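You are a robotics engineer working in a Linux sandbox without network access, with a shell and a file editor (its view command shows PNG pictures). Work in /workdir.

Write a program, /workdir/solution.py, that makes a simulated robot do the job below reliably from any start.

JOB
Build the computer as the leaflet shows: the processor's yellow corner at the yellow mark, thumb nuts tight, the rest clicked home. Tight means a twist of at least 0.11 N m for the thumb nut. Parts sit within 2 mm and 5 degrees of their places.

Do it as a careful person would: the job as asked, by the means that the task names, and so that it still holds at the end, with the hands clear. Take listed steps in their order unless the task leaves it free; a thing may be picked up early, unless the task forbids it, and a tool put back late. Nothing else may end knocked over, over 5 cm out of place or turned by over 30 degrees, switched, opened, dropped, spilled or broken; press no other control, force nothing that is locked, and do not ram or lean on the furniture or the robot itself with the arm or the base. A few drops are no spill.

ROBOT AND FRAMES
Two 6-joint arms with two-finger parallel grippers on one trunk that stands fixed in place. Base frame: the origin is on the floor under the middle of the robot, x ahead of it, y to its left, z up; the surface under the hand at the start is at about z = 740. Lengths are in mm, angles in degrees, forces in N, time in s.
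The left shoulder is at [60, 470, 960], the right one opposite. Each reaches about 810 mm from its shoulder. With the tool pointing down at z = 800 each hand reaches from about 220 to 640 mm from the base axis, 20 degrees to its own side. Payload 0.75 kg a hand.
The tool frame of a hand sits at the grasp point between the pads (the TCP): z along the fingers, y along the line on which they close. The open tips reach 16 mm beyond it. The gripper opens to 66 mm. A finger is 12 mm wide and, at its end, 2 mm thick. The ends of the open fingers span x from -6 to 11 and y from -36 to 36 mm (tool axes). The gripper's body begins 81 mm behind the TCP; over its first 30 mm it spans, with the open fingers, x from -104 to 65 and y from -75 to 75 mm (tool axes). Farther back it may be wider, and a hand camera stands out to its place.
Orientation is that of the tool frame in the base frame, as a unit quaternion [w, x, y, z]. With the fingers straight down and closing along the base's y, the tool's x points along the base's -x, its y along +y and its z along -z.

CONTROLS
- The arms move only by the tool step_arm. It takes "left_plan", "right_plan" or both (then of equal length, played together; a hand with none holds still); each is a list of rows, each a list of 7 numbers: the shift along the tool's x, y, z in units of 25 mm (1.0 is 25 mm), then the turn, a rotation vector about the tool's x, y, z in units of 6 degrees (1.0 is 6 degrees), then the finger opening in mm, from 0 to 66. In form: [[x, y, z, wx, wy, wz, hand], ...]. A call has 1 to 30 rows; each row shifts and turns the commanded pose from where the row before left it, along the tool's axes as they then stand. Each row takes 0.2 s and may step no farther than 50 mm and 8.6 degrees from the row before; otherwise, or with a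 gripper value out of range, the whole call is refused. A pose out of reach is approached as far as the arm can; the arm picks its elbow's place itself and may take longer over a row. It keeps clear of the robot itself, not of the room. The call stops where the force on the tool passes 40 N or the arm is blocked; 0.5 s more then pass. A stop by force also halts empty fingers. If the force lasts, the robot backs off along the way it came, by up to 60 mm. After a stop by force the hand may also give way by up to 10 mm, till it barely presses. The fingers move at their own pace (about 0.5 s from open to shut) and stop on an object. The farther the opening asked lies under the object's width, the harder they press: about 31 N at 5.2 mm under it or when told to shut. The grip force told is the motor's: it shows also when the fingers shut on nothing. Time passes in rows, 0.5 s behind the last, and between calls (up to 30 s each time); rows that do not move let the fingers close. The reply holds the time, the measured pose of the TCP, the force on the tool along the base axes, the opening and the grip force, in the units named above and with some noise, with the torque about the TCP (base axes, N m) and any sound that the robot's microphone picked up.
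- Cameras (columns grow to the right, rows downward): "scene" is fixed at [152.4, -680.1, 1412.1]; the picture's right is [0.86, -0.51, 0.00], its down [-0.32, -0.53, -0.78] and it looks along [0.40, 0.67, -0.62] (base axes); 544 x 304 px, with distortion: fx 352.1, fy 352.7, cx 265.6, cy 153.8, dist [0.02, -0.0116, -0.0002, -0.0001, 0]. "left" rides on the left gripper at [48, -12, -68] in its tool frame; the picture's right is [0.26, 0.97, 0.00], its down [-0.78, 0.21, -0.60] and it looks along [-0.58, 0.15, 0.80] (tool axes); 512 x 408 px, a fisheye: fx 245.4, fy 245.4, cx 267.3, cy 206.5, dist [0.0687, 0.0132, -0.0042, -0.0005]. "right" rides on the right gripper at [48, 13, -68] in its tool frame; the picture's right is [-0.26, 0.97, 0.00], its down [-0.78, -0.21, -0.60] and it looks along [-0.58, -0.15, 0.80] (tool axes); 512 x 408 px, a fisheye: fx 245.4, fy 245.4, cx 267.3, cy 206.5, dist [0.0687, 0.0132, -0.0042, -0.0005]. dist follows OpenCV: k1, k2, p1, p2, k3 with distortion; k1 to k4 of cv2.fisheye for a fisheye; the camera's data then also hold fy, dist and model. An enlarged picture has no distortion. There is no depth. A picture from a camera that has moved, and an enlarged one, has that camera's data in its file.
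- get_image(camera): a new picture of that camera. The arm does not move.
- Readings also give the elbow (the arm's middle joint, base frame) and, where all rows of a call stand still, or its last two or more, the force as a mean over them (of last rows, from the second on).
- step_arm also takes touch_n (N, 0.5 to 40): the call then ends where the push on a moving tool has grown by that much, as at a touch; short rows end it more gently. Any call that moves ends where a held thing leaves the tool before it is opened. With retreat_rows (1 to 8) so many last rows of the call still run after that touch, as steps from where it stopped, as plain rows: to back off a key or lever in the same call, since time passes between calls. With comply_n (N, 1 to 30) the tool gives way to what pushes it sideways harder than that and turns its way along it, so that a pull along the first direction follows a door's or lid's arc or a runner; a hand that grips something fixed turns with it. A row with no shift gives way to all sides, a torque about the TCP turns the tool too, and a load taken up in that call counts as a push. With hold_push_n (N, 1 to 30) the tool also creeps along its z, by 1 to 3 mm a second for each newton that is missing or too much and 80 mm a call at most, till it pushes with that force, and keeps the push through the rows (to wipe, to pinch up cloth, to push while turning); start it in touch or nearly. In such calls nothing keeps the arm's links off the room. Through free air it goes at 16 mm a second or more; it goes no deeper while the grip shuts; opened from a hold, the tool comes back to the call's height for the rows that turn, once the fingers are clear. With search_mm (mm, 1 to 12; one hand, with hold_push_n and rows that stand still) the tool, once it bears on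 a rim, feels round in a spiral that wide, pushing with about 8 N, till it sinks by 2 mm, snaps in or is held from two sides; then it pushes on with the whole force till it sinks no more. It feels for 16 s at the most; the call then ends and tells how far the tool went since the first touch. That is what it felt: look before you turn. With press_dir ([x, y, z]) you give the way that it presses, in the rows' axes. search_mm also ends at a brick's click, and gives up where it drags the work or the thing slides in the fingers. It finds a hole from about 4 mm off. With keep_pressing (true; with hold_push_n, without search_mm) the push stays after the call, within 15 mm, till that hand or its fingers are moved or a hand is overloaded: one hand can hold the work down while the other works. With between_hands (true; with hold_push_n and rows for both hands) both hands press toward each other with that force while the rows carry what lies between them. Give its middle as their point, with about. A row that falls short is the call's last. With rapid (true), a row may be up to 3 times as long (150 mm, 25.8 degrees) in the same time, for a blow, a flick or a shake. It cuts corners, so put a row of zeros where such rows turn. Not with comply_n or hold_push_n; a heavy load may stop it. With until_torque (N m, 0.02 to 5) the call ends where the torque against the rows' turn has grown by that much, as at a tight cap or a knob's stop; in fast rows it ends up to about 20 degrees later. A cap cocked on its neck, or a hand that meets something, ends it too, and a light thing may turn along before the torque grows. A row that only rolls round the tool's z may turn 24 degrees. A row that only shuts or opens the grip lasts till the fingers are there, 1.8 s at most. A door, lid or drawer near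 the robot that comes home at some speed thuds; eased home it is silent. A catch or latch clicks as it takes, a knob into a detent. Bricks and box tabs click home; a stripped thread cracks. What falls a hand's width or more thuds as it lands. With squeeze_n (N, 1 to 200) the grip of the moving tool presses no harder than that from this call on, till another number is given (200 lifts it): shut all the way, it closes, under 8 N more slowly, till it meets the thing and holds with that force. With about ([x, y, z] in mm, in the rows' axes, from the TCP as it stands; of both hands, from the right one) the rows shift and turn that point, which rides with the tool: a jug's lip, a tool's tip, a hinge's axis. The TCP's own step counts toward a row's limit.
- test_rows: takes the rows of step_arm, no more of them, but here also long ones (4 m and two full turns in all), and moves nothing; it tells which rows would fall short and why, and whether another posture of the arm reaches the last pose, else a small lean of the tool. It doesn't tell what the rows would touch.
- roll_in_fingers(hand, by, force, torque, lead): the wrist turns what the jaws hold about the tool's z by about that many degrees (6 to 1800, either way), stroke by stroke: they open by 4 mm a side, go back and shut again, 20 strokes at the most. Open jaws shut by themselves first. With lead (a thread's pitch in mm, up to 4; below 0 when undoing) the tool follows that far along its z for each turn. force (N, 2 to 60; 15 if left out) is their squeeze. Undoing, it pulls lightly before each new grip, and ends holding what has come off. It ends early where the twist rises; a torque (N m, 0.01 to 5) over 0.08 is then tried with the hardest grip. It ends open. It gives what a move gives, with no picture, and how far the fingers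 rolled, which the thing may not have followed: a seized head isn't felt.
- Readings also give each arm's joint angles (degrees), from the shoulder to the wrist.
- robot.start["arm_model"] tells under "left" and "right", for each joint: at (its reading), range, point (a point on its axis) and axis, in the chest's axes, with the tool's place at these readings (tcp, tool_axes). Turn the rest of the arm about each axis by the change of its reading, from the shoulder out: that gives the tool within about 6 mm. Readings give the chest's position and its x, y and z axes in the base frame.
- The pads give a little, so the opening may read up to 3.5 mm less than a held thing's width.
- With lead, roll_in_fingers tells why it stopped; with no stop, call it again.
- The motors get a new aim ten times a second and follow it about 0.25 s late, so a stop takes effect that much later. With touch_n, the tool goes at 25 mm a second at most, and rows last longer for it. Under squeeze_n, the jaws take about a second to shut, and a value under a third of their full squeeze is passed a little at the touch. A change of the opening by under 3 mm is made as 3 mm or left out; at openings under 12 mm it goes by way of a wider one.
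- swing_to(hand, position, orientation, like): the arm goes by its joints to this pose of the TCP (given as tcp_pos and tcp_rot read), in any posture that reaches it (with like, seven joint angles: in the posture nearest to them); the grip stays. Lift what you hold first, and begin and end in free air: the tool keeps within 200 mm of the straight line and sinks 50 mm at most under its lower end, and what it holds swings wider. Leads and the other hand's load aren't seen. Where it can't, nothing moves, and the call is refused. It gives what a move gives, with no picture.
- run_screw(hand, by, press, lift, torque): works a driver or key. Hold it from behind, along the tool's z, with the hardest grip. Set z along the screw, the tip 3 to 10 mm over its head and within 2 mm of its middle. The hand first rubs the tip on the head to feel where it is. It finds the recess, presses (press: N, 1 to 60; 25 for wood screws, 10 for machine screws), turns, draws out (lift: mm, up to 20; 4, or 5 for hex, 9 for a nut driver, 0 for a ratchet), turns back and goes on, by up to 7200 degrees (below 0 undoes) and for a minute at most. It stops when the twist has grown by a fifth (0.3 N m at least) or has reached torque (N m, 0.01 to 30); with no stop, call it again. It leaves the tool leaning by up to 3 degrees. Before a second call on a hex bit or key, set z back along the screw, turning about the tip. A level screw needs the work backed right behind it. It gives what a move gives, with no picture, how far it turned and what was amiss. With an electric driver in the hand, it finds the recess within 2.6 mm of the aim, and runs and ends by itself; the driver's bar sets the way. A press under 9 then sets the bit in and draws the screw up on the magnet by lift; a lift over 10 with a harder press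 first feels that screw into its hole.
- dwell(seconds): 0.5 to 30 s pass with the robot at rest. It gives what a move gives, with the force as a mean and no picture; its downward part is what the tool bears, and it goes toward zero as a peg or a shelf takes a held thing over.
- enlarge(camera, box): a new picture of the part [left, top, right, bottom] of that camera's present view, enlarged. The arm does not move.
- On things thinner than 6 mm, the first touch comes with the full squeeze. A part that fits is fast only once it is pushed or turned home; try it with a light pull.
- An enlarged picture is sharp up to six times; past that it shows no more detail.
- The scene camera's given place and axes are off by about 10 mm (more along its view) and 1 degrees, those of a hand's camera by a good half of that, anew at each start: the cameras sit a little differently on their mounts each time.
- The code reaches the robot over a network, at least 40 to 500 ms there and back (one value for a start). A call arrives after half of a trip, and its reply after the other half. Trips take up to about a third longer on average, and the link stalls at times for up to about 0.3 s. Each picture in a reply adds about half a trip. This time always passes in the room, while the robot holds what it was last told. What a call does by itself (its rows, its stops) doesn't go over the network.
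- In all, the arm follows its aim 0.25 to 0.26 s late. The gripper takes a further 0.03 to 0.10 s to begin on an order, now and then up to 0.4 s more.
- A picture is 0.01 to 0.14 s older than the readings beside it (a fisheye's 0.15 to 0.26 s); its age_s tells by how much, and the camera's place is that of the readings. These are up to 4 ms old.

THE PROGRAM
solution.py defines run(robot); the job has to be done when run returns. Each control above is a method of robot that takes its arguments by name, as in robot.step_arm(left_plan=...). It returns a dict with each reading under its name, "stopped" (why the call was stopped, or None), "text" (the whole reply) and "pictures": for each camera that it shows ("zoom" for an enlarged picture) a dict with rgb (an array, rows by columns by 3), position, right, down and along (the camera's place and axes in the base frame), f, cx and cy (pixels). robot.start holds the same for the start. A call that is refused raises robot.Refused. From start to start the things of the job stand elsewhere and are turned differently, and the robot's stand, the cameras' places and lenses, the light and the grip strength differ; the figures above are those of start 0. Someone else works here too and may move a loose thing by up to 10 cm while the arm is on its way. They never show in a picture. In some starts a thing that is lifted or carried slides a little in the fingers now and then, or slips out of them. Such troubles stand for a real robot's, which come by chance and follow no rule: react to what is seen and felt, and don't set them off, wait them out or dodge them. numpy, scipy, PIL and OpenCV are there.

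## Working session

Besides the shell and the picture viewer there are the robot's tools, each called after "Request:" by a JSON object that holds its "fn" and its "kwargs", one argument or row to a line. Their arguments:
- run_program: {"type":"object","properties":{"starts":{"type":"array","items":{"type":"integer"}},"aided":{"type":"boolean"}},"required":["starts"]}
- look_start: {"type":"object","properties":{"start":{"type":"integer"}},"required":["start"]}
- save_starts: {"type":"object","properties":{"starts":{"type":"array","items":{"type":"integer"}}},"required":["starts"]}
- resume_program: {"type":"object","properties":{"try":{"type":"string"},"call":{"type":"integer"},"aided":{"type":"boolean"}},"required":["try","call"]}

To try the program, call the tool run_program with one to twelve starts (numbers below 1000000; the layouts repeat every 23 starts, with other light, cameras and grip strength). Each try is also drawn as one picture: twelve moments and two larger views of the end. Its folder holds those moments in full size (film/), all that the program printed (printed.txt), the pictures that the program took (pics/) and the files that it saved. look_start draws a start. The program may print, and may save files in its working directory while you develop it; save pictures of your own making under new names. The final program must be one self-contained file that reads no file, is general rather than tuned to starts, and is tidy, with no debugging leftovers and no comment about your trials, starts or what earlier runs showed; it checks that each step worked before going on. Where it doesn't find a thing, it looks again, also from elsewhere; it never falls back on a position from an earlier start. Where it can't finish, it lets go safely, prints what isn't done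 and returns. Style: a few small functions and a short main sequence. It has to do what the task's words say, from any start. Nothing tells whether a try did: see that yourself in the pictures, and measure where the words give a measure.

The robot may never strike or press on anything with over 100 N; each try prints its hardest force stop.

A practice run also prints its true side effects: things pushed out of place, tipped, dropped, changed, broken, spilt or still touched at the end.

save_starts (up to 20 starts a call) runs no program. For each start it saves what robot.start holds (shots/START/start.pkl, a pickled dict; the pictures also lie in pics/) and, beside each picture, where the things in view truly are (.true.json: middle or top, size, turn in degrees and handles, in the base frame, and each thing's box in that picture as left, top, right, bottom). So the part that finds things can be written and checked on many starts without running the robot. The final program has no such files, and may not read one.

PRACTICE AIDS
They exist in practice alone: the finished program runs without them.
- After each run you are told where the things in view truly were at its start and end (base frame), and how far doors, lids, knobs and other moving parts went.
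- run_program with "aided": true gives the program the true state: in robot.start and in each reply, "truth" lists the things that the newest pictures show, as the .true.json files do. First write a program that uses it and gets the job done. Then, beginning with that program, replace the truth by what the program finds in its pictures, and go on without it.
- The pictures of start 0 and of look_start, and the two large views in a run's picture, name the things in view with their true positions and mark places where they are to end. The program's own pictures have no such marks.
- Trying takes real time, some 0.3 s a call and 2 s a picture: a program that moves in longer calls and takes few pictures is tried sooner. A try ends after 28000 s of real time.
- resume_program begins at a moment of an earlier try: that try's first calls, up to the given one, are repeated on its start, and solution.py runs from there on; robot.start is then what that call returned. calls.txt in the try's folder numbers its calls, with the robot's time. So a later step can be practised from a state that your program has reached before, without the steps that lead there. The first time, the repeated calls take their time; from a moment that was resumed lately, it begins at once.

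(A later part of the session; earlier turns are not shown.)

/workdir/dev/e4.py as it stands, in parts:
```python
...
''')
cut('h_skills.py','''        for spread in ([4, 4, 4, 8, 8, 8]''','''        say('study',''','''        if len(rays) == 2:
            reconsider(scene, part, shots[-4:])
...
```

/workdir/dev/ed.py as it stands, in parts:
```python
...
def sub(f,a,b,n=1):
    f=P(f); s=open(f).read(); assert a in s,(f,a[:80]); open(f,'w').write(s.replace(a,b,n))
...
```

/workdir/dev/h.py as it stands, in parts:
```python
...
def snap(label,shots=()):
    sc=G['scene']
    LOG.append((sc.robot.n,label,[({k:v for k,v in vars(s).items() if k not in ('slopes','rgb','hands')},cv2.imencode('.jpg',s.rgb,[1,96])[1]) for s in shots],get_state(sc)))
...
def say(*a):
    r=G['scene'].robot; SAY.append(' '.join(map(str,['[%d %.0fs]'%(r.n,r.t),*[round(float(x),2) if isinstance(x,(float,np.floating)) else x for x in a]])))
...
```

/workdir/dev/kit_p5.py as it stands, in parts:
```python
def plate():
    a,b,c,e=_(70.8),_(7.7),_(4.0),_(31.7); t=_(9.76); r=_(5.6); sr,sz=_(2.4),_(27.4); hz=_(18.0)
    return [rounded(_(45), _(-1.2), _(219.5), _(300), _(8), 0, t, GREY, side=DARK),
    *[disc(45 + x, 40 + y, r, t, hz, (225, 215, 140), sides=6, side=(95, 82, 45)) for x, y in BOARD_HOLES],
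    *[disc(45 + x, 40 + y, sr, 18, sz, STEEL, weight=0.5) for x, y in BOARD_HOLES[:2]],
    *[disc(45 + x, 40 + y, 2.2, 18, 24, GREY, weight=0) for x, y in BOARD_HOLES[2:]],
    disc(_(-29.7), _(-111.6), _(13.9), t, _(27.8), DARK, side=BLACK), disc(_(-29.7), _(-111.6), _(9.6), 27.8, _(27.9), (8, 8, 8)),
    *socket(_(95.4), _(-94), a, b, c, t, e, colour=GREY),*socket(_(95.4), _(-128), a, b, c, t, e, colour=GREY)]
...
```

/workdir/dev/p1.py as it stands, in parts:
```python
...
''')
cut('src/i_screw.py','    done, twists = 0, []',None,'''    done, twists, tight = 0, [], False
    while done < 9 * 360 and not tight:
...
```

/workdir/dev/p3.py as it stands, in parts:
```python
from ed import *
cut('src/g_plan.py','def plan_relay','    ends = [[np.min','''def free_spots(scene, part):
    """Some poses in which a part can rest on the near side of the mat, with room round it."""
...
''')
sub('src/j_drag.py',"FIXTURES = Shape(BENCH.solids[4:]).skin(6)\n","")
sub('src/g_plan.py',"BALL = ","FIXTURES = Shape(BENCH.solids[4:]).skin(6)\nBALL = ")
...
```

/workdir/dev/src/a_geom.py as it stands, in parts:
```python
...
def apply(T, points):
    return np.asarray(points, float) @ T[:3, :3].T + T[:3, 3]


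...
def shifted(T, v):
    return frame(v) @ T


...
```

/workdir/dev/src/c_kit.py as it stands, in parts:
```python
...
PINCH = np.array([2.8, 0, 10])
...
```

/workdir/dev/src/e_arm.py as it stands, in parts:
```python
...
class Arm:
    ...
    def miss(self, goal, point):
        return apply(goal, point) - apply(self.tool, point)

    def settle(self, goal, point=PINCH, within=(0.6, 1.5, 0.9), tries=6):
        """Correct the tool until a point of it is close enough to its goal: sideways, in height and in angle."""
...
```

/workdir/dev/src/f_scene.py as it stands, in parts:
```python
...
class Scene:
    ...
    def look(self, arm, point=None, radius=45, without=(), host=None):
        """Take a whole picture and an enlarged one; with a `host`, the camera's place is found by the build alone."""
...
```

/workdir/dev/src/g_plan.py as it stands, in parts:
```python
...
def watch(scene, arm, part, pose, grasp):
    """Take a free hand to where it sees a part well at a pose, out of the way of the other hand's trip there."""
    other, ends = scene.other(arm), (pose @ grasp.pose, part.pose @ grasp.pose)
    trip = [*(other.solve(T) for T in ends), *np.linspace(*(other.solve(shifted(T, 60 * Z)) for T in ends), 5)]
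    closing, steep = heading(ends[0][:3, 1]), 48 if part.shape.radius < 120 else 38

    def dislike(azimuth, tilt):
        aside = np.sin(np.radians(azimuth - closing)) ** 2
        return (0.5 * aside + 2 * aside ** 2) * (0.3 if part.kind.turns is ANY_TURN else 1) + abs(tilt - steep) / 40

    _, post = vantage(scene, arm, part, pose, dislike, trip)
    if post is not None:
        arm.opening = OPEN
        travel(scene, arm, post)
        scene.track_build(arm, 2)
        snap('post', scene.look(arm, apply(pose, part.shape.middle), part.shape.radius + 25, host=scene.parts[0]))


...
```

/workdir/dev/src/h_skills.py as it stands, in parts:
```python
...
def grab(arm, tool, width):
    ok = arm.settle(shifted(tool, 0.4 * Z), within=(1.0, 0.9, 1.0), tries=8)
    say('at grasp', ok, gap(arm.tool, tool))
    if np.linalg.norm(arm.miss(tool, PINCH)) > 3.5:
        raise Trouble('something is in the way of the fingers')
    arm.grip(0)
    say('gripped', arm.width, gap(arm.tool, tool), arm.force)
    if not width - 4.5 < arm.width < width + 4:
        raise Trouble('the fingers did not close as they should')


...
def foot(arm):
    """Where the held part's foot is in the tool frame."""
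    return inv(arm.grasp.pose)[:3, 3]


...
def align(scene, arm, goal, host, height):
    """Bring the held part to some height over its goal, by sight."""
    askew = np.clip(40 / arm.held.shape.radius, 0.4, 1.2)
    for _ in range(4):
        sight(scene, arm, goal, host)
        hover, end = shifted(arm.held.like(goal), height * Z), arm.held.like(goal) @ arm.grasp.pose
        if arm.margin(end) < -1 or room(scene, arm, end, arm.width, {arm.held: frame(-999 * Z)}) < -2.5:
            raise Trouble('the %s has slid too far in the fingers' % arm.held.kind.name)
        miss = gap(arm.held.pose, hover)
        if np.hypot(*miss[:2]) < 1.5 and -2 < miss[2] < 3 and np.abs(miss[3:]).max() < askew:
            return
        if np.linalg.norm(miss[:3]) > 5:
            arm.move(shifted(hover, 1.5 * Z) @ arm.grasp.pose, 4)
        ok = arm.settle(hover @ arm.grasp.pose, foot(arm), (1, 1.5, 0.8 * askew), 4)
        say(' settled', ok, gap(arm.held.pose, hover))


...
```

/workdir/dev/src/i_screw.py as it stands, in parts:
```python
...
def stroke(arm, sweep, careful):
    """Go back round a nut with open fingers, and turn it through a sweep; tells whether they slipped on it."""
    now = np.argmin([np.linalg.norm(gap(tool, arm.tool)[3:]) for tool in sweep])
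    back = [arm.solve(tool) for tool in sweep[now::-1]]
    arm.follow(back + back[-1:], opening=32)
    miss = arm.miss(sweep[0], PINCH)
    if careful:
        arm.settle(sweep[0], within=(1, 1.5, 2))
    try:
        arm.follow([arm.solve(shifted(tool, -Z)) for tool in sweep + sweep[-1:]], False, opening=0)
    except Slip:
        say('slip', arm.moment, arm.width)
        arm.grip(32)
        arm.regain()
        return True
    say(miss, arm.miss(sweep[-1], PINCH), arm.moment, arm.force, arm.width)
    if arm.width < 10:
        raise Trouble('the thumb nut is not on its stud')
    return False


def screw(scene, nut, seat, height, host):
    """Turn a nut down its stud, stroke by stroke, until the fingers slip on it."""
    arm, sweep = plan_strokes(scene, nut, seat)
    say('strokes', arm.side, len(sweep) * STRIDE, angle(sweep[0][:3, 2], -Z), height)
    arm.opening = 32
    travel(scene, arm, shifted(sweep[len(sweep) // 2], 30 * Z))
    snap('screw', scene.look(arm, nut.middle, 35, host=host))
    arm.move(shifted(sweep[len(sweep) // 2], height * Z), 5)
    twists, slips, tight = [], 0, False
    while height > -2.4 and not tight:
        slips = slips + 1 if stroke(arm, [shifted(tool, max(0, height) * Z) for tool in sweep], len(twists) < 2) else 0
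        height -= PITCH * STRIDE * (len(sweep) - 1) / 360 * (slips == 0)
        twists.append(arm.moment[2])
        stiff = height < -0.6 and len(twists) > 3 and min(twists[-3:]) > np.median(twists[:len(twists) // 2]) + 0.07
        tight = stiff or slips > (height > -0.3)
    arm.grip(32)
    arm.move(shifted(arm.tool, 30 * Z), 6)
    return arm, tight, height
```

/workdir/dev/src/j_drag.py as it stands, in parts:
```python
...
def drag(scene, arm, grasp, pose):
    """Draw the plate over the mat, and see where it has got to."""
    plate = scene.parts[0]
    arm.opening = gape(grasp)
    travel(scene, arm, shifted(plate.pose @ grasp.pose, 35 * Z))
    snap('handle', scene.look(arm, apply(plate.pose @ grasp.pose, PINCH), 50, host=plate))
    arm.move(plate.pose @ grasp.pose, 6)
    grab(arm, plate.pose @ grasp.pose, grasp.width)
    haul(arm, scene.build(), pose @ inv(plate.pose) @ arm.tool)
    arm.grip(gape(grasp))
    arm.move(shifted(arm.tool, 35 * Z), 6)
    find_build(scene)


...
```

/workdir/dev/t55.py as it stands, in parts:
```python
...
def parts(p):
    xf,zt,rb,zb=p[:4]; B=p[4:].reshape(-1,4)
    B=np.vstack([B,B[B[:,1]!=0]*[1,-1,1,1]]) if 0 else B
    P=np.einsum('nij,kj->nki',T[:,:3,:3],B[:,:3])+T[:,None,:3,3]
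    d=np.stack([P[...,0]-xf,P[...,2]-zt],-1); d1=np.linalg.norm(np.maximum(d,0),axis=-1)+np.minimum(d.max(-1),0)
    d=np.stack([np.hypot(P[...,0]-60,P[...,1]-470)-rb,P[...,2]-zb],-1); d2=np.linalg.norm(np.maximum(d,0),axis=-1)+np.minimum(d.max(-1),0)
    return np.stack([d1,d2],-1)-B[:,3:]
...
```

```bash
cd /workdir/dev; cat > e1.py <<'EOF'
from ed import *
sub('g_plan.py',"        snap('post', scene.look(arm, apply(pose, part.shape.middle), part.shape.radius + 25, host=scene.parts[0]))","        scene.look(arm, apply(pose, part.shape.middle), part.shape.radius + 25, host=scene.parts[0])")
sub('i_screw.py',"    snap('screw', scene.look(arm, nut.middle, 35, host=host))","    scene.look(arm, nut.middle, 35, host=host)")
sub('j_drag.py',"    snap('handle', scene.look(arm, apply(plate.pose @ grasp.pose, PINCH), 50, host=plate))","    scene.look(arm, apply(plate.pose @ grasp.pose, PINCH), 50, host=plate)")
sub('h_skills.py',"    ok = arm.settle(shifted(tool, 0.4 * Z), within=(1.0, 0.9, 1.0), tries=8)\n    say('at grasp', ok, ","    arm.settle(shifted(tool, 0.4 * Z), within=(1.0, 0.9, 1.0), tries=8)\n    say('at grasp', ")
sub('h_skills.py',"        ok = arm.settle(hover @ arm.grasp.pose, foot(arm), (1, 1.5, 0.8 * askew), 4)\n        say(' settled', ok, ","        arm.settle(hover @ arm.grasp.pose, foot(arm), (1, 1.5, 0.8 * askew), 4)\n        say(' settled', ")
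sub('i_screw.py',"    miss = arm.miss(sweep[0], PINCH)\n","")
sub('i_screw.py',"say(miss, arm.miss","say(arm.miss")
EOF
python e1.py; cat src/f_scene.py src/f_search.py
```

```text
# ---------------------------------------------------------------- the scene as the robot knows it

FLOOR = np.diag([0.02, 0.02, 0.02, 0.004, 0.004, 0.004])
ADRIFT = np.diag([2, 2, 1, 0.3, 0.3, 0.6]) ** 2


class Scene:
    """The bench, the parts and both arms, kept in line with the hand cameras' pictures."""

    def __init__(self, robot):
        self.robot = robot
        self.bench, self.leaflet = Body(BENCH, frame()), Body(LEAFLET, frame())
        self.parts = [Part(kind, home) for kind in KINDS.values() for home in kind.homes]
        self.arms = [Arm(robot, side) for side in SHOULDER]

    def other(self, arm):
        return self.arms[arm is self.arms[0]]

    def holder(self, part):
        return next((arm for arm in self.arms if arm.held is part), None)

    def named(self, name):
        return [part for part in self.parts if part.kind.name == name]

    def hands(self):
        return [body for arm in self.arms for body in arm.bodies()]

    def things(self):
        return [self.bench, self.leaflet] + [part for part in self.parts if part.seen]

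    def marks(self, without=()):
        return [self.bench] + [part for part in self.parts if part.sure and part not in without]

    def pictures(self, arm, point=None, radius=None):
        """The whole view of a hand's camera at rest, and an enlarged one of a ball round a point."""
        arm.call('dwell', seconds=0.5)
        wide, found = Shot(arm.sample, arm.tool @ arm.eye), []
        if point is not None and wide.inside(wide.project(point), 20):
            half = np.clip(wide.f[0] * max(radius, 45) / np.linalg.norm(point - wide.pose[:3, 3]), 40, 130)
            middle = np.clip(wide.project(point), half, wide.size - half)
            reply = self.robot.enlarge(camera=arm.side, box=[int(v) for v in (*(middle - half), *(middle + half))])
            found = [reply['pictures']['zoom']]
        found.insert(0, self.robot.get_image(camera=arm.side)['pictures'][arm.side])
        return [Shot(picture, wide.pose) for picture in found]

    def locate(self, arm, shots, marks=None, search=True):
        """Find the camera among the things whose places are sure, and learn the arm's errors from that."""
        marks = marks or self.marks()
        others = self.hands() + [body for body in self.things() if body not in marks]
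        for widen in (1.3, 3) if search else (1.3,):
            H, tool = arm.sensitivity(), arm.tool
            spread = widen * np.linalg.cholesky(H @ arm.doubt @ H.T + np.diag([1, 1, 1, 0.1, 0.1, 0.1]))
            fit = Fit(shots, marks, others, frame(tool[:3, 3]), spread, search)
            found = fit.score > 0.45 and fit.count > 60
            if found:
                arm.learn(inv(fit.move) @ tool, 4 * fit.doubt + FLOOR)
                break
        for shot in shots:
            shot.pose, shot.hands = arm.tool @ arm.eye, self.hands()
        if arm.held:
            arm.held.pose = arm.tool @ inv(arm.grasp.pose)
        return found

    def look(self, arm, point=None, radius=45, without=(), host=None):
        """Take a whole picture and an enlarged one; with a `host`, the camera's place is found by the build alone."""
        shots, marks = self.pictures(arm, point, radius), self.marks(without)
        arm.located = bool(host) and self.locate(arm, shots[:1], self.build())
        if not arm.located:
            self.locate(arm, shots[:1], marks)
        if len(shots) > 1:
            shots[1].pose = shots[0].pose
            arm.located |= self.locate(arm, shots, [host] if host else marks, search=False) and bool(host)
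        return shots

    def build(self):
        return [part for part in self.parts if part.fitted]

    def goal(self, seat):
        return self.named(seat.host)[0].pose @ seat.at

    def track_build(self, arm, spread):
        """The plate slides on the mat when it is pushed: follow it with all that is on it."""
        build, shots = self.build(), self.pictures(arm)
        self.locate(arm, shots, self.marks(build))
        others = self.hands() + [body for body in self.things() if body not in build]
        base, H = frame(build[0].middle), arm.sensitivity(build[0].middle - arm.tool[:3, 3])
        slide = np.diag(spread * np.array([1, 1, 0, 0, 0, 0.4])) ** 2
        doubt = slide + 2 * H @ arm.doubt @ H.T + 3 * FLOOR
        fit = Fit(shots, build, others, base, np.linalg.cholesky(doubt))
        move = base @ twist(slide @ np.linalg.solve(doubt + 4 * fit.doubt, fit.change)) @ inv(base)
        for part in build if fit.score > 0.5 and fit.good else ():
            part.pose = move @ part.pose
        say('build', fit.score, fit.change, untwist(build[0].pose)); snap('build', shots)
        return fit.score > 0.5 and fit.good

    def calibrate_eye(self, arm, shots):
        """Find where the camera sits on its hand from the outline of the open fingers."""
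        for spread in ([5, 5, 6, 0.4, 0.4, 0.4], [3, 3, 4, 0.3, 0.3, 0.3]):
            for shot in shots:
                shot.pose = arm.tool @ arm.eye
            fit = Fit(shots, arm.bodies()[:2], [], shots[0].pose, spread)
            arm.eye = inv(arm.tool) @ inv(fit.move) @ shots[0].pose

    def find_kit(self, shots):
        """Shift the kit under the first pictures until its colours match them."""
        xs, ys = np.meshgrid(np.arange(-200, 200, 14.0), np.arange(-440, 440, 14.0))
        eye = np.array([0, 0, 5000.0])
        rays = unit(np.c_[xs.ravel(), ys.ravel(), np.zeros(xs.size)] - eye)
        depth, _, _, colour = cast([self.bench] + self.parts, eye, rays)
        points, model = eye + rays * depth[:, None], hue(colour)
        shifts = np.array([(x, y, 0) for x in range(-120, 121, 10) for y in range(-180, 181, 10)], float)
        total = np.zeros(len(shifts))
        for shot in shots:
            pixels = shot.project(points + shifts[:, None])
            seen = lookup(cv2.GaussianBlur(shot.rgb, (0, 0), 4), pixels)
            w = (shot.inside(pixels) & (seen.max(-1) > 55))[..., None]
            a, b = (w * (v - (w * v).sum(1, keepdims=True) / (1 + w.sum(1, keepdims=True))) for v in (hue(seen), model))
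            total += (a * b).sum((1, 2)) / np.sqrt(((a * a).sum((1, 2)) + 3) * ((b * b).sum((1, 2)) + 3))
        for arm in self.arms:
            arm.errors[BASE] -= shifts[total.argmax()]

    def fit(self, part, shots, spread, at=None, price=0.02):
        others = self.hands() + [body for body in self.things() if body is not part]
        return Fit(shots, [part], others, frame(part.middle if at is None else at), spread, price=price)

    def measure(self, part, shots, prior, at=None, loose=0):
        """Correct a part's pose from one camera's shots, which tell its distance poorly.

        `prior` is the covariance of its error about a point, `loose` the camera's; returns the fit and what is left of the first.
        """
        base = frame(part.middle if at is None else at)
        fit = self.fit(part, shots, 1.5 * np.linalg.cholesky(prior + loose), base[:3, 3])
        if not fit.good:
            return fit, prior
        sight = np.r_[unit(part.middle - shots[0].pose[:3, 3]), 0, 0, 0]
        gain = prior @ np.linalg.inv(prior + loose + 4 * fit.doubt + 3 * FLOOR + 6 * np.outer(sight, sight))
        part.pose = base @ twist(gain @ fit.change) @ inv(base) @ part.pose
        return fit, prior - gain @ prior

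    def catch_slide(self, arm, shots, usual):
        """Follow a held part that has sunk or swung in the fingers, if that explains the shots clearly better."""
        part, tool = arm.held, arm.tool
        pinch, closing = apply(tool, PINCH), tool[:3, 1]
        sink, swing = np.r_[Z - closing * closing[2], 0, 0, 0], np.r_[0, 0, 0, closing]
        best, least = None, self.fit(part, shots, 1.5 * np.linalg.cholesky(usual), pinch).score
        for mm, degrees in ((9, 4), (3, 14)):
            spread = np.linalg.cholesky(2 * usual + mm ** 2 * np.outer(sink, sink) + degrees ** 2 * np.outer(swing, swing))
            fit = self.fit(part, shots, spread, pinch, price=0.008)
            if fit.good and fit.score > (best.score if best else least + 0.08):
                best = fit
        if best:
            part.pose = best.move @ part.pose
        say('slide', least, best and (best.score, best.change))

    def measure_held(self, arm, own, watched=()):
        """Measure how a part sits in the fingers, from the hand's own shots and maybe those of the other hand."""
        part, tool = arm.held, arm.tool
        pinch, axes = apply(tool, PINCH), np.kron(np.eye(2), tool[:3, :3]) * [1.5, 0.6, 1.5, 0.8, 2, 0.8]
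        arm.grasp.square()
        part.pose, doubt, good = tool @ inv(arm.grasp.pose), axes @ axes.T, False
        self.catch_slide(arm, [*own, *watched], doubt)
        loose = ADRIFT * (bool(watched) and not arm.located)
        if watched:
            fit, doubt = self.measure(part, watched, doubt + loose, pinch)
            good = fit.good
            snap('held %.2f' % fit.score, watched)
        fit, _ = self.measure(part, own, doubt, pinch, loose)
        snap('held %.2f' % fit.score, own)
        arm.grasp.pose = inv(part.pose) @ tool
        return good or fit.good


# ---------------------------------------------------------------- finding loose parts by their colours

RESTS = rot(np.array([0 * X, 0 * X, 90 * X, -90 * X, 90 * Y, -90 * Y, 180 * X]))
TUMBLES, GROUND = Rotation.create_group('O').as_matrix(), Shape(BENCH.solids[:2])
CELL, CORNER, TABLE = 3, np.array([-222, -450]), np.array([(-214, -414), (176, 414)])
ABSENT = -0.15


def likeness(seen, meant):
    """How much tones look like those that are meant, from 0 to 1; hue matters most, then its depth, least the shade."""
    shade = (seen - meant).mean(-1, keepdims=True)
    off, tint = seen - meant - shade, meant - meant.mean(-1, keepdims=True)
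    depth, along = np.linalg.norm(tint, axis=-1), (off * unit(tint)).sum(-1)
    across = (off ** 2).sum(-1) - along ** 2
    return np.nan_to_num(np.exp(-(along / (0.16 + 0.4 * depth)) ** 2 - across / (0.16 + 0.2 * depth) ** 2 - shade[..., 0] ** 2))


class Evidence:
    """How much more each spot of a shot looks like each colour of a kind of part than like the known things."""

    def __init__(self, shot, kind, things):
        self.shot, self.kind, self.step = shot, kind, 3
        rgb = cv2.blur(shot.rgb, (3, 3))[1::3, 1::3].astype(np.float32)
        pixels = np.dstack(np.indices(rgb.shape[:2])[::-1]) * 3.0 + 1
        depth, index, _, colour = cast(things + shot.hands, shot.pose[:3, 3], shot.rays(pixels.reshape(-1, 2)))
        self.depth, colour = np.where(shot.inside(pixels), depth.reshape(rgb.shape[:2]), 0), colour.reshape(rgb.shape)
        plain = (index.reshape(rgb.shape[:2]) < len(things)) & (colour.max(-1) > 60) & (self.depth > 0)
        tones = tone(rgb * (np.median(colour[plain] / (rgb[plain] + 1), axis=0) if plain.sum() > 300 else 1))
        colour[np.isnan(colour[..., 0])] = WOOD
        usual = np.max([likeness(tones, np.roll(tone(colour), d, (0, 1))) for d in ((0, 0), (0, 1), (1, 0), (0, -1), (-1, 0))], 0)
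        like = np.array([likeness(tones, tone(c)) for c in kind.palette])
        self.maps = 0.7 * like + 0.3 * like.max(0) - np.maximum(usual, 0.3)

    def spots(self, points):
        """Row and column of some points, and whether they are in plain view."""
        pixels = self.shot.project(points)
        column, row = np.moveaxis(np.clip(pixels // 3, 0, np.array(self.depth.shape[::-1]) - 1).astype(int), -1, 0)
        far = np.linalg.norm(points - self.shot.pose[:3, 3], axis=-1)
        return row, column, self.shot.inside(pixels) & (far < self.depth[row, column] + 8)

    def weigh(self, poses, detail=0):
        """For each pose: the evidence under the part's outline, and that outline's area, as shares of its surface.

        With more `detail`, up to 1, its small patches of colour count as much as the large ones.
        """
        points, normals, colours = self.kind.dots
        shares = np.bincount(colours)[colours] ** -float(detail)
        eyes = np.einsum('nji,nj->ni', poses[:, :3, :3], self.shot.pose[:3, 3] - poses[:, :3, 3])
        facing = np.maximum((unit(eyes[:, None] - points) * normals).sum(-1), 0) * shares / shares.sum()
        row, column, seen = self.spots(points @ poses[:, :3, :3].swapaxes(1, 2) + poses[:, None, :3, 3])
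        return np.array([(facing * seen * self.maps[colours, row, column]).sum(1), (facing * seen).sum(1)])


def presence(views, pose, detail=0):
    """The mean evidence for a part at a pose: clearly above zero if it is there."""
    evidence, area = sum((view.weigh(pose[None], detail)[:, 0] for view in views), np.zeros(2))
    return evidence / (area + 0.03)


def relief(things):
    """The height of the known things over a grid."""
    grid = np.moveaxis(np.indices((140, 301)), 0, -1) * CELL + CORNER
    eye = np.array([0, 0, 9000.0])
    rays = unit(np.c_[grid.reshape(-1, 2), np.zeros(grid.size // 2)] - eye)
    height = np.nan_to_num(eye[2] + rays[:, 2] * cast(things, eye, rays)[0], neginf=-8)
    return np.dstack([grid, height.reshape(grid.shape[:2])])


def rested(kind, ground, places, turns):
    """Poses with the part's middle over some places, let down till they touch; and how far each stands off the ground."""
    points = (kind.hull - kind.shape.middle) @ turns.swapaxes(1, 2)
    cells = np.clip(((points[..., :2] + places[:, None] - CORNER) / CELL).round(), 0, np.array(ground.shape[:2]) - 1).astype(int)
    above = points[..., 2] - ground[cells[..., 0], cells[..., 1], 2]
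    poses = np.tile(np.eye(4), (len(turns), 1, 1))
    poses[:, :3, :3], poses[:, :3, 3] = turns, np.c_[places, -above.min(1)] - turns @ kind.shape.middle
    return poses, above.mean(1) - above.min(1)


def blobs(views, kind, ground):
    """The places where the shots agree best that there is something of a part's colours."""
    total = np.zeros(ground.shape[:2], np.float32)
    for view, height in product(views, (0.5, 1)):
        row, column, seen = view.spots(ground + height * min(kind.shape.middle * 2 - 2 * kind.shape.low.min(0)) * Z)
        total += seen * np.maximum(view.maps.max(0)[row, column], -0.15)
    total = cv2.GaussianBlur(total, (0, 0), kind.shape.radius / 4 / CELL)
    total *= ((ground[..., :2] > TABLE[0]) & (ground[..., :2] < TABLE[1])).all(-1)
    peaks = (total == cv2.dilate(total, np.ones((9, 9)))) & (total > max(0.03, 0.3 * total.max()))
    return ground[peaks][np.argsort(-total[peaks])[:4], :2]


def search(views, kind, ground, place):
    """The resting pose near a place that explains the shots best."""
    rng, count = np.random.default_rng(0), 1500
    places = place + rng.normal(size=(count, 2)) * kind.shape.radius / 4
    turns = rot(rng.uniform(-1, 1, (count, 3)) ** [3, 3, 1] * [35, 35, 180]) @ RESTS[rng.integers(len(RESTS), size=count)]
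    for size in (1, 1, 1, 0.6, 0.6, 0.4, 0.25, 0.15, 0):
        places = np.clip(places, *TABLE)
        poses, height = rested(kind, ground, places, turns)
        evidence, area = sum(view.weigh(poses) for view in views)
        score = evidence - area.mean() * (0.012 * height - 0.01 * turns[:, 2, 2])
        best = np.argsort(-score)[:30 if size > 0.5 else 8]
        parents = np.r_[best, rng.choice(best, 300)]
        scatter = size * rng.normal(size=(len(parents), 5)) * (np.arange(len(parents)) >= len(best))[:, None]
        places, turns = places[parents] + 3 * scatter[:, :2], rot(scatter[:, 2:] * [7, 7, 10]) @ turns[parents]
    return score[best[0]], poses[best[0]]


def spot(scene, part, shots, anywhere=True):
    """Look for a part in some shots, first where it is thought to be; tells whether it shows."""
    things = [thing for thing in scene.things() if thing is not part]
    views = [Evidence(shot, part.kind, things) for shot in shots]
    say('spot', part.kind.name, part.seen and presence(views, part.pose))
    if part.seen and presence(views, part.pose) > ABSENT:
        return True
    part.sure = False
    if anywhere:
        ground = relief(things)
        found = [search(views, part.kind, ground, place) for place in blobs(views, part.kind, ground)]
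        pose = max(found, key=lambda option: option[0])[1] if found else part.pose
        if found and presence(views, pose) > 0.02:
            part.pose, part.seen = pose, True
            part.level()
            say('found', presence(views, pose), part.middle, part.pose[:3, 2])
            return True
    return False


def trace(scene, part, shots):
    """Lay a roughly placed part's edges onto the shots, and keep it above the ground."""
    for part.shape, spread in ((part.kind.outline, (4, 8)), (part.kind.shape, (1.2, 2.5))):
        fit = scene.fit(part, shots, np.repeat(np.multiply(spread, [1, min(1, 45 / part.shape.radius)]), 3), price=0.004)
        part.pose = fit.move @ part.pose if fit.good else part.pose
        part.pose = shifted(part.pose, max(0, -GROUND.distance(apply(part.pose, part.kind.hull)).min()) * Z)
    part.level()
    return fit


def try_poses(scene, part, shots, views, poses):
    """Trace a part in its present pose and in the likeliest of some others, and keep the one that fits best."""
    kind, options, scores = part.kind, [part.pose], []
    for pose in poses[np.argsort(-sum(view.weigh(poses) for view in views)[0])]:
        if len(options) < 6 and all(np.abs(kind.alike(pose) - known)[:, :3, :3].max((1, 2)).min() > 0.5 for known in options[1:]):
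            options.append(pose)
    for k, part.pose in enumerate(options):
        score = trace(scene, part, shots).score + presence(views, part.pose, 0.7)
        scores.append(score + 0.02 * (k == 0) + 0.15 * (kind.rest is UPRIGHT and part.pose[2, 2] > 0.7))
        options[k] = part.pose
    say('reconsider', np.array(scores), np.array([pose[2, 2] for pose in options]))
    part.pose = options[np.argmax(scores)]


def reconsider(scene, part, shots):
    """Search close shots for how a part lies: on each of its sides, and then turned over in its place."""
    kind, things = part.kind, [thing for thing in scene.things() if thing is not part]
    views, ground, middle = [Evidence(shot, kind, things) for shot in shots], relief(things), kind.shape.middle
    _, found = search(views, kind, ground, part.middle[:2])
    places = np.tile(apply(found, middle)[:2], (len(TUMBLES), 1))
    try_poses(scene, part, shots, views, rested(kind, ground, places, found[:3, :3] @ TUMBLES)[0])
    size = np.ptp(kind.hull, axis=0)
    flips = [frame(middle - R @ middle, R) for R in TUMBLES if np.allclose(np.abs(R) @ size, size, atol=1)]
    try_poses(scene, part, shots, views, part.pose @ flips)
```

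```bash
cd /workdir/dev; cat src/g_plan.py
```

```text
# ---------------------------------------------------------------- planning

TIP_SKIN, ROOT_SKIN, PALM_SKIN = Shape(FINGER[:1]).skin(4), Shape(FINGER[1:]).skin(10), PALM.skin(12)
FIXTURES = Shape(BENCH.solids[4:]).skin(6)
BALL = unit([(x, y, z) for x in (-1, 0, 1) for y in (-1, 0, 1) for z in (-1, 0, 1) if x or y or z])


def hand_skin(arm, opening):
    """Points on a hand in the tool frame, and the room that each of them wants."""
    fingers = [(skin + Y * opening / 2) * [1, s, 1] for skin in (TIP_SKIN, ROOT_SKIN) for s in (1, -1)]
    camera = apply(EYES[arm.side], 10.5 * BALL - 11 * Z)
    points = np.vstack(fingers + [camera, PALM_SKIN])
    return points, np.interp(points[:, 2], [-100, -60, 0], [5, 3.5, 0])


def room(scene, arm, tool, opening, moved=None):
    """The room that a hand has to spare at a pose, with some parts put at other poses."""
    points, wanted = hand_skin(arm, opening)
    points, moved = apply(tool, points), moved or {}
    spare = [(body.distance(points) - wanted).min() for body in (scene.bench, scene.leaflet)]
    for part in scene.parts:
        if part.seen or part in moved:
            free = (Body(part.shape, moved.get(part, part.pose)).distance(points) - wanted).min()
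            spare.append(max(free, 0.1 + free / 60) if part.rolls and part not in moved else free)
    return min(spare)


def headroom(scene, arm, tool):
    """The room round a hand and its load on the way somewhere."""
    points = hand_skin(arm, arm.width)[0][::3]
    if arm.held:
        points = np.vstack([points, apply(inv(arm.grasp.pose), arm.held.kind.skin)])
    points = apply(tool, points)
    bodies = [scene.bench, scene.leaflet] + [p for p in scene.parts if p.seen and p is not arm.held]
    return min(body.distance(points).min() for body in bodies)


def gape(grasp):
    """How far to open the fingers round a part."""
    return min(OPEN, grasp.width + 11)


def reach_cost(arm, tools, spare=0):
    """What it costs to work at one or many poses: infinite out of reach, more near the joints' limits or leaning."""
    margin = np.minimum(arm.margin(tools), arm.margin(shifted(tools, 25 * Z)) + 2)
    lean = np.arccos(np.clip(-tools[..., 2, 2], -1, 1))
    cost = 3 * np.exp((spare - np.maximum(margin, 0)) / 2.5) + 0.25 * lean * (1 + lean ** 2) + arm.dread(tools)
    return np.where(margin > 0, cost, np.inf)


def room_cost(scene, arm, part, pose, grasp):
    spare = np.inf
    for lift, opening in ((0, gape(grasp)), (14, gape(grasp)), (0, grasp.width + 1)):
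        moved = {part: pose if opening > grasp.width + 1 else shifted(pose, -999 * Z)}
        spare = min(spare, room(scene, arm, shifted(pose @ grasp.pose, lift * Z), opening, moved))
        if spare <= 0:
            return np.inf
    return 2 * np.exp(-spare)


def elbow_room(scene, arm, q, other_q=None, links=slice(None)):
    """The room between an arm, or some of its links, and the other arm."""
    other = scene.other(arm)
    balls = other.balls(other.q if other_q is None else other_q)
    return (np.linalg.norm(arm.balls(q)[:, None] - balls, axis=2) - RADII - RADII[:, None])[links].min()


def travel(scene, arm, goal, shoo=True):
    """Carry a hand to a pose, high enough to clear everything."""
    start, wanted = arm.tool, 24 + (0.2 * arm.held.shape.radius if arm.held else 0)
    for height in np.arange(min(start[2, 3], goal[2, 3]), 330, 15):
        high = [shifted(T, Z * max(0, height - T[2, 3])) for T in (start, goal)]
        ends = arm.solve(high[0], arm.q), arm.solve(high[1])
        count = int(max(np.abs(ends[1] - ends[0]).max() / 7, np.linalg.norm(gap(*high)[:3]) / 30)) + 2
        across = list(np.linspace(*ends, count))
        if all(headroom(scene, arm, arm.true(q)) > wanted and arm.clearance(forward(arm.side, q)) > 10 for q in across):
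            break
    down = [arm.solve(between(high[1], goal, s), ends[1]) for s in np.linspace(0, 1, int((high[1] - goal)[2, 3] / 15) + 2)]
    if shoo and min(elbow_room(scene, arm, q) for q in across + down) < 25:
        park(scene, scene.other(arm))
    if high[0][2, 3] > start[2, 3] + 1:
        arm.follow(arm.line(start, high[0], 15)[:-2])
    arm.regain()
    if min(abs(q[4]) for q in across) < 12:
        for q in across[4::5] + across[-1:]:
            arm.swing(q + arm.slack(q).mean(0))
        across = []
    arm.follow(across + down)


def park(scene, arm):
    travel(scene, arm, arm.berth, shoo=False)


def viewpoint(arm, point, azimuth, tilt, roll, distance):
    """The tool pose from which a hand's camera sees a point just past the fingers."""
    R = aimed(azimuth, tilt, roll) @ rot(18 * Y)
    return frame(point - distance * aimed(azimuth, tilt)[:, 2] - R @ arm.eye[:3, 3], R)


def visible(scene, camera, points, other, q, without):
    """The share of some points that a camera can see past the other arm, at these joint angles, and the parts."""
    rays, far = unit(points - camera), np.linalg.norm(points - camera, axis=1)
    bodies = other.bodies(q) + [scene.bench, scene.leaflet] + [p for p in scene.parts if p.seen and p not in without]
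    balls = other.balls(q)[LINKS_ONLY] - camera
    along = np.clip(rays @ balls.T, 0, far[:, None])
    hidden = ((balls ** 2).sum(1) - 2 * along * (rays @ balls.T) + along ** 2 < RADII[LINKS_ONLY] ** 2).any(1)
    return np.mean((cast(bodies, camera, rays)[0] > far - 1) & ~hidden)


def vantage(scene, arm, part, pose, dislike, trip=()):
    """The cost and pose of a hand's best view of a part at a pose, clear of the other arm's joint angles in `trip`."""
    points, point = apply(pose, part.kind.skin[::max(1, len(part.kind.skin) // 60)]), apply(pose, part.shape.middle)
    other, options = scene.other(arm), []
    for azimuth, tilt, roll, distance in product(range(-180, 180, 15), (12, 25, 38, 50, 60), (0, 180), (170, 220, 280, 340)):
        tool = viewpoint(arm, point, azimuth, tilt, roll, distance + part.shape.radius / 2)
        if arm.margin(tool) > 4:
            q = arm.solve(tool)
            options.append((distance / 400 + dislike(azimuth, tilt) + np.abs(q - arm.q).max() / 400 + arm.dread(tool), tool, q))
    best = np.inf, None
    for cost, tool, q in sorted(options, key=lambda option: option[0]):
        if cost < best[0] and all(elbow_room(scene, arm, q, at) > 35 for at in trip) and headroom(scene, arm, tool) > 28:
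            cost += 3 * (1 - visible(scene, (tool @ arm.eye)[:3, 3], points, other, trip[0] if trip else other.q, [part]))
            best = min(best, (cost, tool), key=lambda option: option[0])
    return best


def approach(scene, part, dislike):
    """Take the free hand that can see a part best to where it does."""
    busy = [arm.q for arm in scene.arms if arm.held]
    views = [(*vantage(scene, arm, part, part.pose, dislike, busy), arm) for arm in scene.arms if not arm.held]
    _, tool, arm = min(views, key=lambda view: view[0])
    if tool is None:
        raise Trouble('no camera gets a view of the %s' % part.kind.name)
    arm.opening = OPEN
    travel(scene, arm, tool)
    return arm


def watch(scene, arm, part, pose, grasp):
    """Take a free hand to where it sees a part well at a pose, out of the way of the other hand's trip there."""
    other, ends = scene.other(arm), (pose @ grasp.pose, part.pose @ grasp.pose)
    trip = [*(other.solve(T) for T in ends), *np.linspace(*(other.solve(shifted(T, 60 * Z)) for T in ends), 5)]
    closing, steep = heading(ends[0][:3, 1]), 48 if part.shape.radius < 120 else 38

    def dislike(azimuth, tilt):
        aside = np.sin(np.radians(azimuth - closing)) ** 2
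        return (0.5 * aside + 2 * aside ** 2) * (0.3 if part.kind.turns is ANY_TURN else 1) + abs(tilt - steep) / 40

    _, post = vantage(scene, arm, part, pose, dislike, trip)
    if post is not None:
        arm.opening = OPEN
        travel(scene, arm, post)
        scene.track_build(arm, 2)
        scene.look(arm, apply(pose, part.shape.middle), part.shape.radius + 25, host=scene.parts[0])


class Rooms:
    """What the lack of room round a part costs for each grasp, worked out only once."""

    def __init__(self, scene, part):
        self.scene, self.part, self.known = scene, part, {}

    def __call__(self, a, pose, grasp):
        key = a, ((pose @ grasp.pose).round(1) + 0.0).tobytes()
            self.known[key] = room_cost(self.scene, self.scene.arms[a], self.part, pose, grasp)


def cheapest(tables, extra, limit=15):
    """The least cost in each of some tables, and its index; `extra` adds to an index's cost, and is slow to ask."""
    rows, asked = np.array(tables).reshape(len(tables), -1), set()
    while True:
        fresh = set(rows.argmin(1)[rows.min(1) < limit]) - asked
        if not fresh:
            return np.where(rows.min(1) < limit, rows.min(1), np.inf), np.array(np.unravel_index(rows.argmin(1), np.shape(tables[0]))).T
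        for k in fresh:
            rows[:, k] += extra(*np.unravel_index(k, np.shape(tables[0])))
        asked |= fresh


class Stop:
    """The ways to hold a part at a pose, with their costs for either hand; a part that is held now has just one."""

    def __init__(self, scene, part, grips, pose=None, force=0):
        holder = scene.holder(part) if pose is None else None
        self.part, self.pose, self.rooms = part, part.pose if pose is None else pose, not holder and Rooms(scene, part)
        if holder:
            self.grips, self.costs = Grips([holder.grasp]), np.where([[arm is holder] for arm in scene.arms], 0, np.inf)
        else:
            self.grips, self.costs = grips, grips.costs + [reach_cost(arm, self.pose @ grips.tools, force / 10) for arm in scene.arms]

    def room(self, a, g):
        return self.rooms and self.rooms(a, self.pose, self.grips.grasps[g])

    def full_costs(self):
        """The costs with those for room, which take long to work out."""
        return np.array([[cost + self.room(a, g) if cost < 6 else np.inf for g, cost in enumerate(row)]
                         for a, row in enumerate(self.costs)])


class Carry:
    """The best hand and grasp for taking a part from a stop to a pose, or to one that is like it."""

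    def __init__(self, scene, start, goal, force=0, limit=15):
        kind, grips, rooms = start.part.kind, start.grips, Rooms(scene, start.part)
        ends = kind.alike(goal)
        costs = np.array([[reach_cost(arm, end @ grips.tools, force / 10) for end in ends] for arm in scene.arms])
        costs += start.costs[:, None] + np.abs(wrap(np.array(kind.turns)))[:, None] / 900
        (self.cost,), ((a, e, g),) = cheapest(
            [costs], lambda a, e, g: start.room(a, g) + (start.room(a, g) < limit and rooms(a, ends[e], grips.grasps[g])), limit)
        self.arm, self.grasp, self.end = scene.arms[a], grips.grasps[g], ends[e]


def free_spots(scene, part):
    """Some poses in which a part can rest on the near side of the mat, with room round it."""
    kind, rng = part.kind, np.random.default_rng(0)
    points = np.vstack([FIXTURES] + [apply(other.pose, other.kind.skin) for other in scene.parts if other.seen and other is not part])
    points = points[(points[:, 0] < 20) & (points[:, 2] < 45)]
    spots = [frame((x, y, 0), rot(Z * turn)) @ kind.rest for x, y, turn in rng.uniform((-165, -240, 0), (-85, 280, 360), (1500, 3))]
    feet = kind.hull[apply(kind.rest, kind.hull)[:, 2] < 2]
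    return [spot for spot in spots if apply(spot, feet)[:, 0].min() > -172
            and kind.shape.distance(apply(inv(spot), points), 8).min() > 6][:300]


def plan_relay(scene, part, goal, force, limit):
    """The first of two carries by way of a free spot on the mat, if they cost less than the limit."""
    usual, spots, start = part.kind.usual, free_spots(scene, part), Stop(scene, part, part.kind.every)
    legs = (start.grips, start.full_costs()), (usual, np.min([Stop(scene, part, usual, end).costs for end in part.kind.alike(goal)], 0))
    rough = [sum(np.min(costs + [reach_cost(arm, spot @ grips.tools) for arm in scene.arms]) for grips, costs in legs) for spot in spots]
    best = None
    for k in np.argsort(rough)[:25]:
        if rough[k] > limit - (1.5 if best else 0):
            break
        second = Carry(scene, Stop(scene, part, usual, spots[k]), goal, force, limit)
        first = Carry(scene, start, spots[k], 0, limit - second.cost) if second.cost < limit else second
        if first.cost + second.cost < limit:
            limit, best = first.cost + second.cost, first
    return best


MEETINGS = np.array([frame(at, aimed(*turn)) for at in ((280, 0, 140), (340, 0, 170))
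                     for turn in product(range(0, 360, 20), range(10, 90, 15), range(0, 360, 20))])
STAND_OFF = 110


def hands_room(*hands):
    """The room between two hands on one part, each given with its grasp, while either of them draws back."""
    spare = 30
    for (arm, grasp), (other, held) in permutations(hands):
        points, wanted = hand_skin(arm, gape(grasp))
        tree = cKDTree(apply(held.pose, np.vstack([hand_skin(other, width)[0] for width in (held.width, gape(held))])))
        for distance in (0, 20, 45, 75):
            if spare > -3:
                apart, _ = tree.query(apply(backed(grasp.pose, distance), points), distance_upper_bound=35)
                spare = min(spare, (apart - 2.4 * wanted - 4).min())
    return spare


def plan_meeting(scene, giver, held, grasp):
    """The cost and the giver's pose of the best place in the air for the other hand to take a part over."""
    arms = giver, scene.other(giver)
    tools = shifted(MEETINGS, (arms[0].shoulder + arms[1].shoulder) * [0.5, 0.5, 0])
    tools = tools[giver.margin(tools) > 5]
    poses = tools, tools @ inv(held.pose) @ grasp.pose
    costs = sum(reach_cost(arm, T, 4) + reach_cost(arm, backed(T, STAND_OFF)) / 4 for arm, T in zip(arms, poses))
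    for k in np.argsort(costs)[:min(8, np.sum(costs < 8))]:
        joints = [arm.solve(T[k]) for arm, T in zip(arms, poses)]
        ways = [np.linspace(arm.solve(arm.berth), arm.solve(backed(T[k], STAND_OFF)), 6) for arm, T in zip(arms, poses)]
        if all(elbow_room(scene, arm, q, other_q, LINKS_ONLY) > 10 and min(elbow_room(scene, arm, at, other_q) for at in way) > 0
               for arm, q, other_q, way in zip(arms, joints, joints[::-1], ways)):
            return costs[k], tools[k]
    return np.inf, None


def plan_hand_over(scene, part, goal, force):
    """The hand that takes up a part, its grasp, the other hand's grasp and their meeting, if there are such."""
    usual, start = part.kind.usual, Stop(scene, part, part.kind.every)
    then = np.min([Stop(scene, part, usual, end, force).full_costs() for end in part.kind.alike(goal)[:4]], 0)
    costs = start.full_costs()[:, :, None] + np.minimum(then, 6 + usual.costs)[::-1, None]
    order = np.argsort(costs - 0.6 * np.random.default_rng().gumbel(size=costs.shape), None)[:600]
    least, best = 20, None
    for a, g, h in zip(*np.unravel_index(order, costs.shape)):
        giver, held, grasp = scene.arms[a], start.grips.grasps[g], usual.grasps[h]
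        spare = hands_room((giver, held), (scene.other(giver), grasp)) if costs[a, g, h] + 1 < least else 0
        cost = costs[a, g, h] + 2 * np.exp(-spare / 4)
        if spare > 0 and cost + 1 < least:
            more, meeting = plan_meeting(scene, giver, held, grasp)
            if cost + more < least:
                least, best = cost + more, (giver, held, grasp, meeting)
    say('hand-over plan', least)
    return best
```

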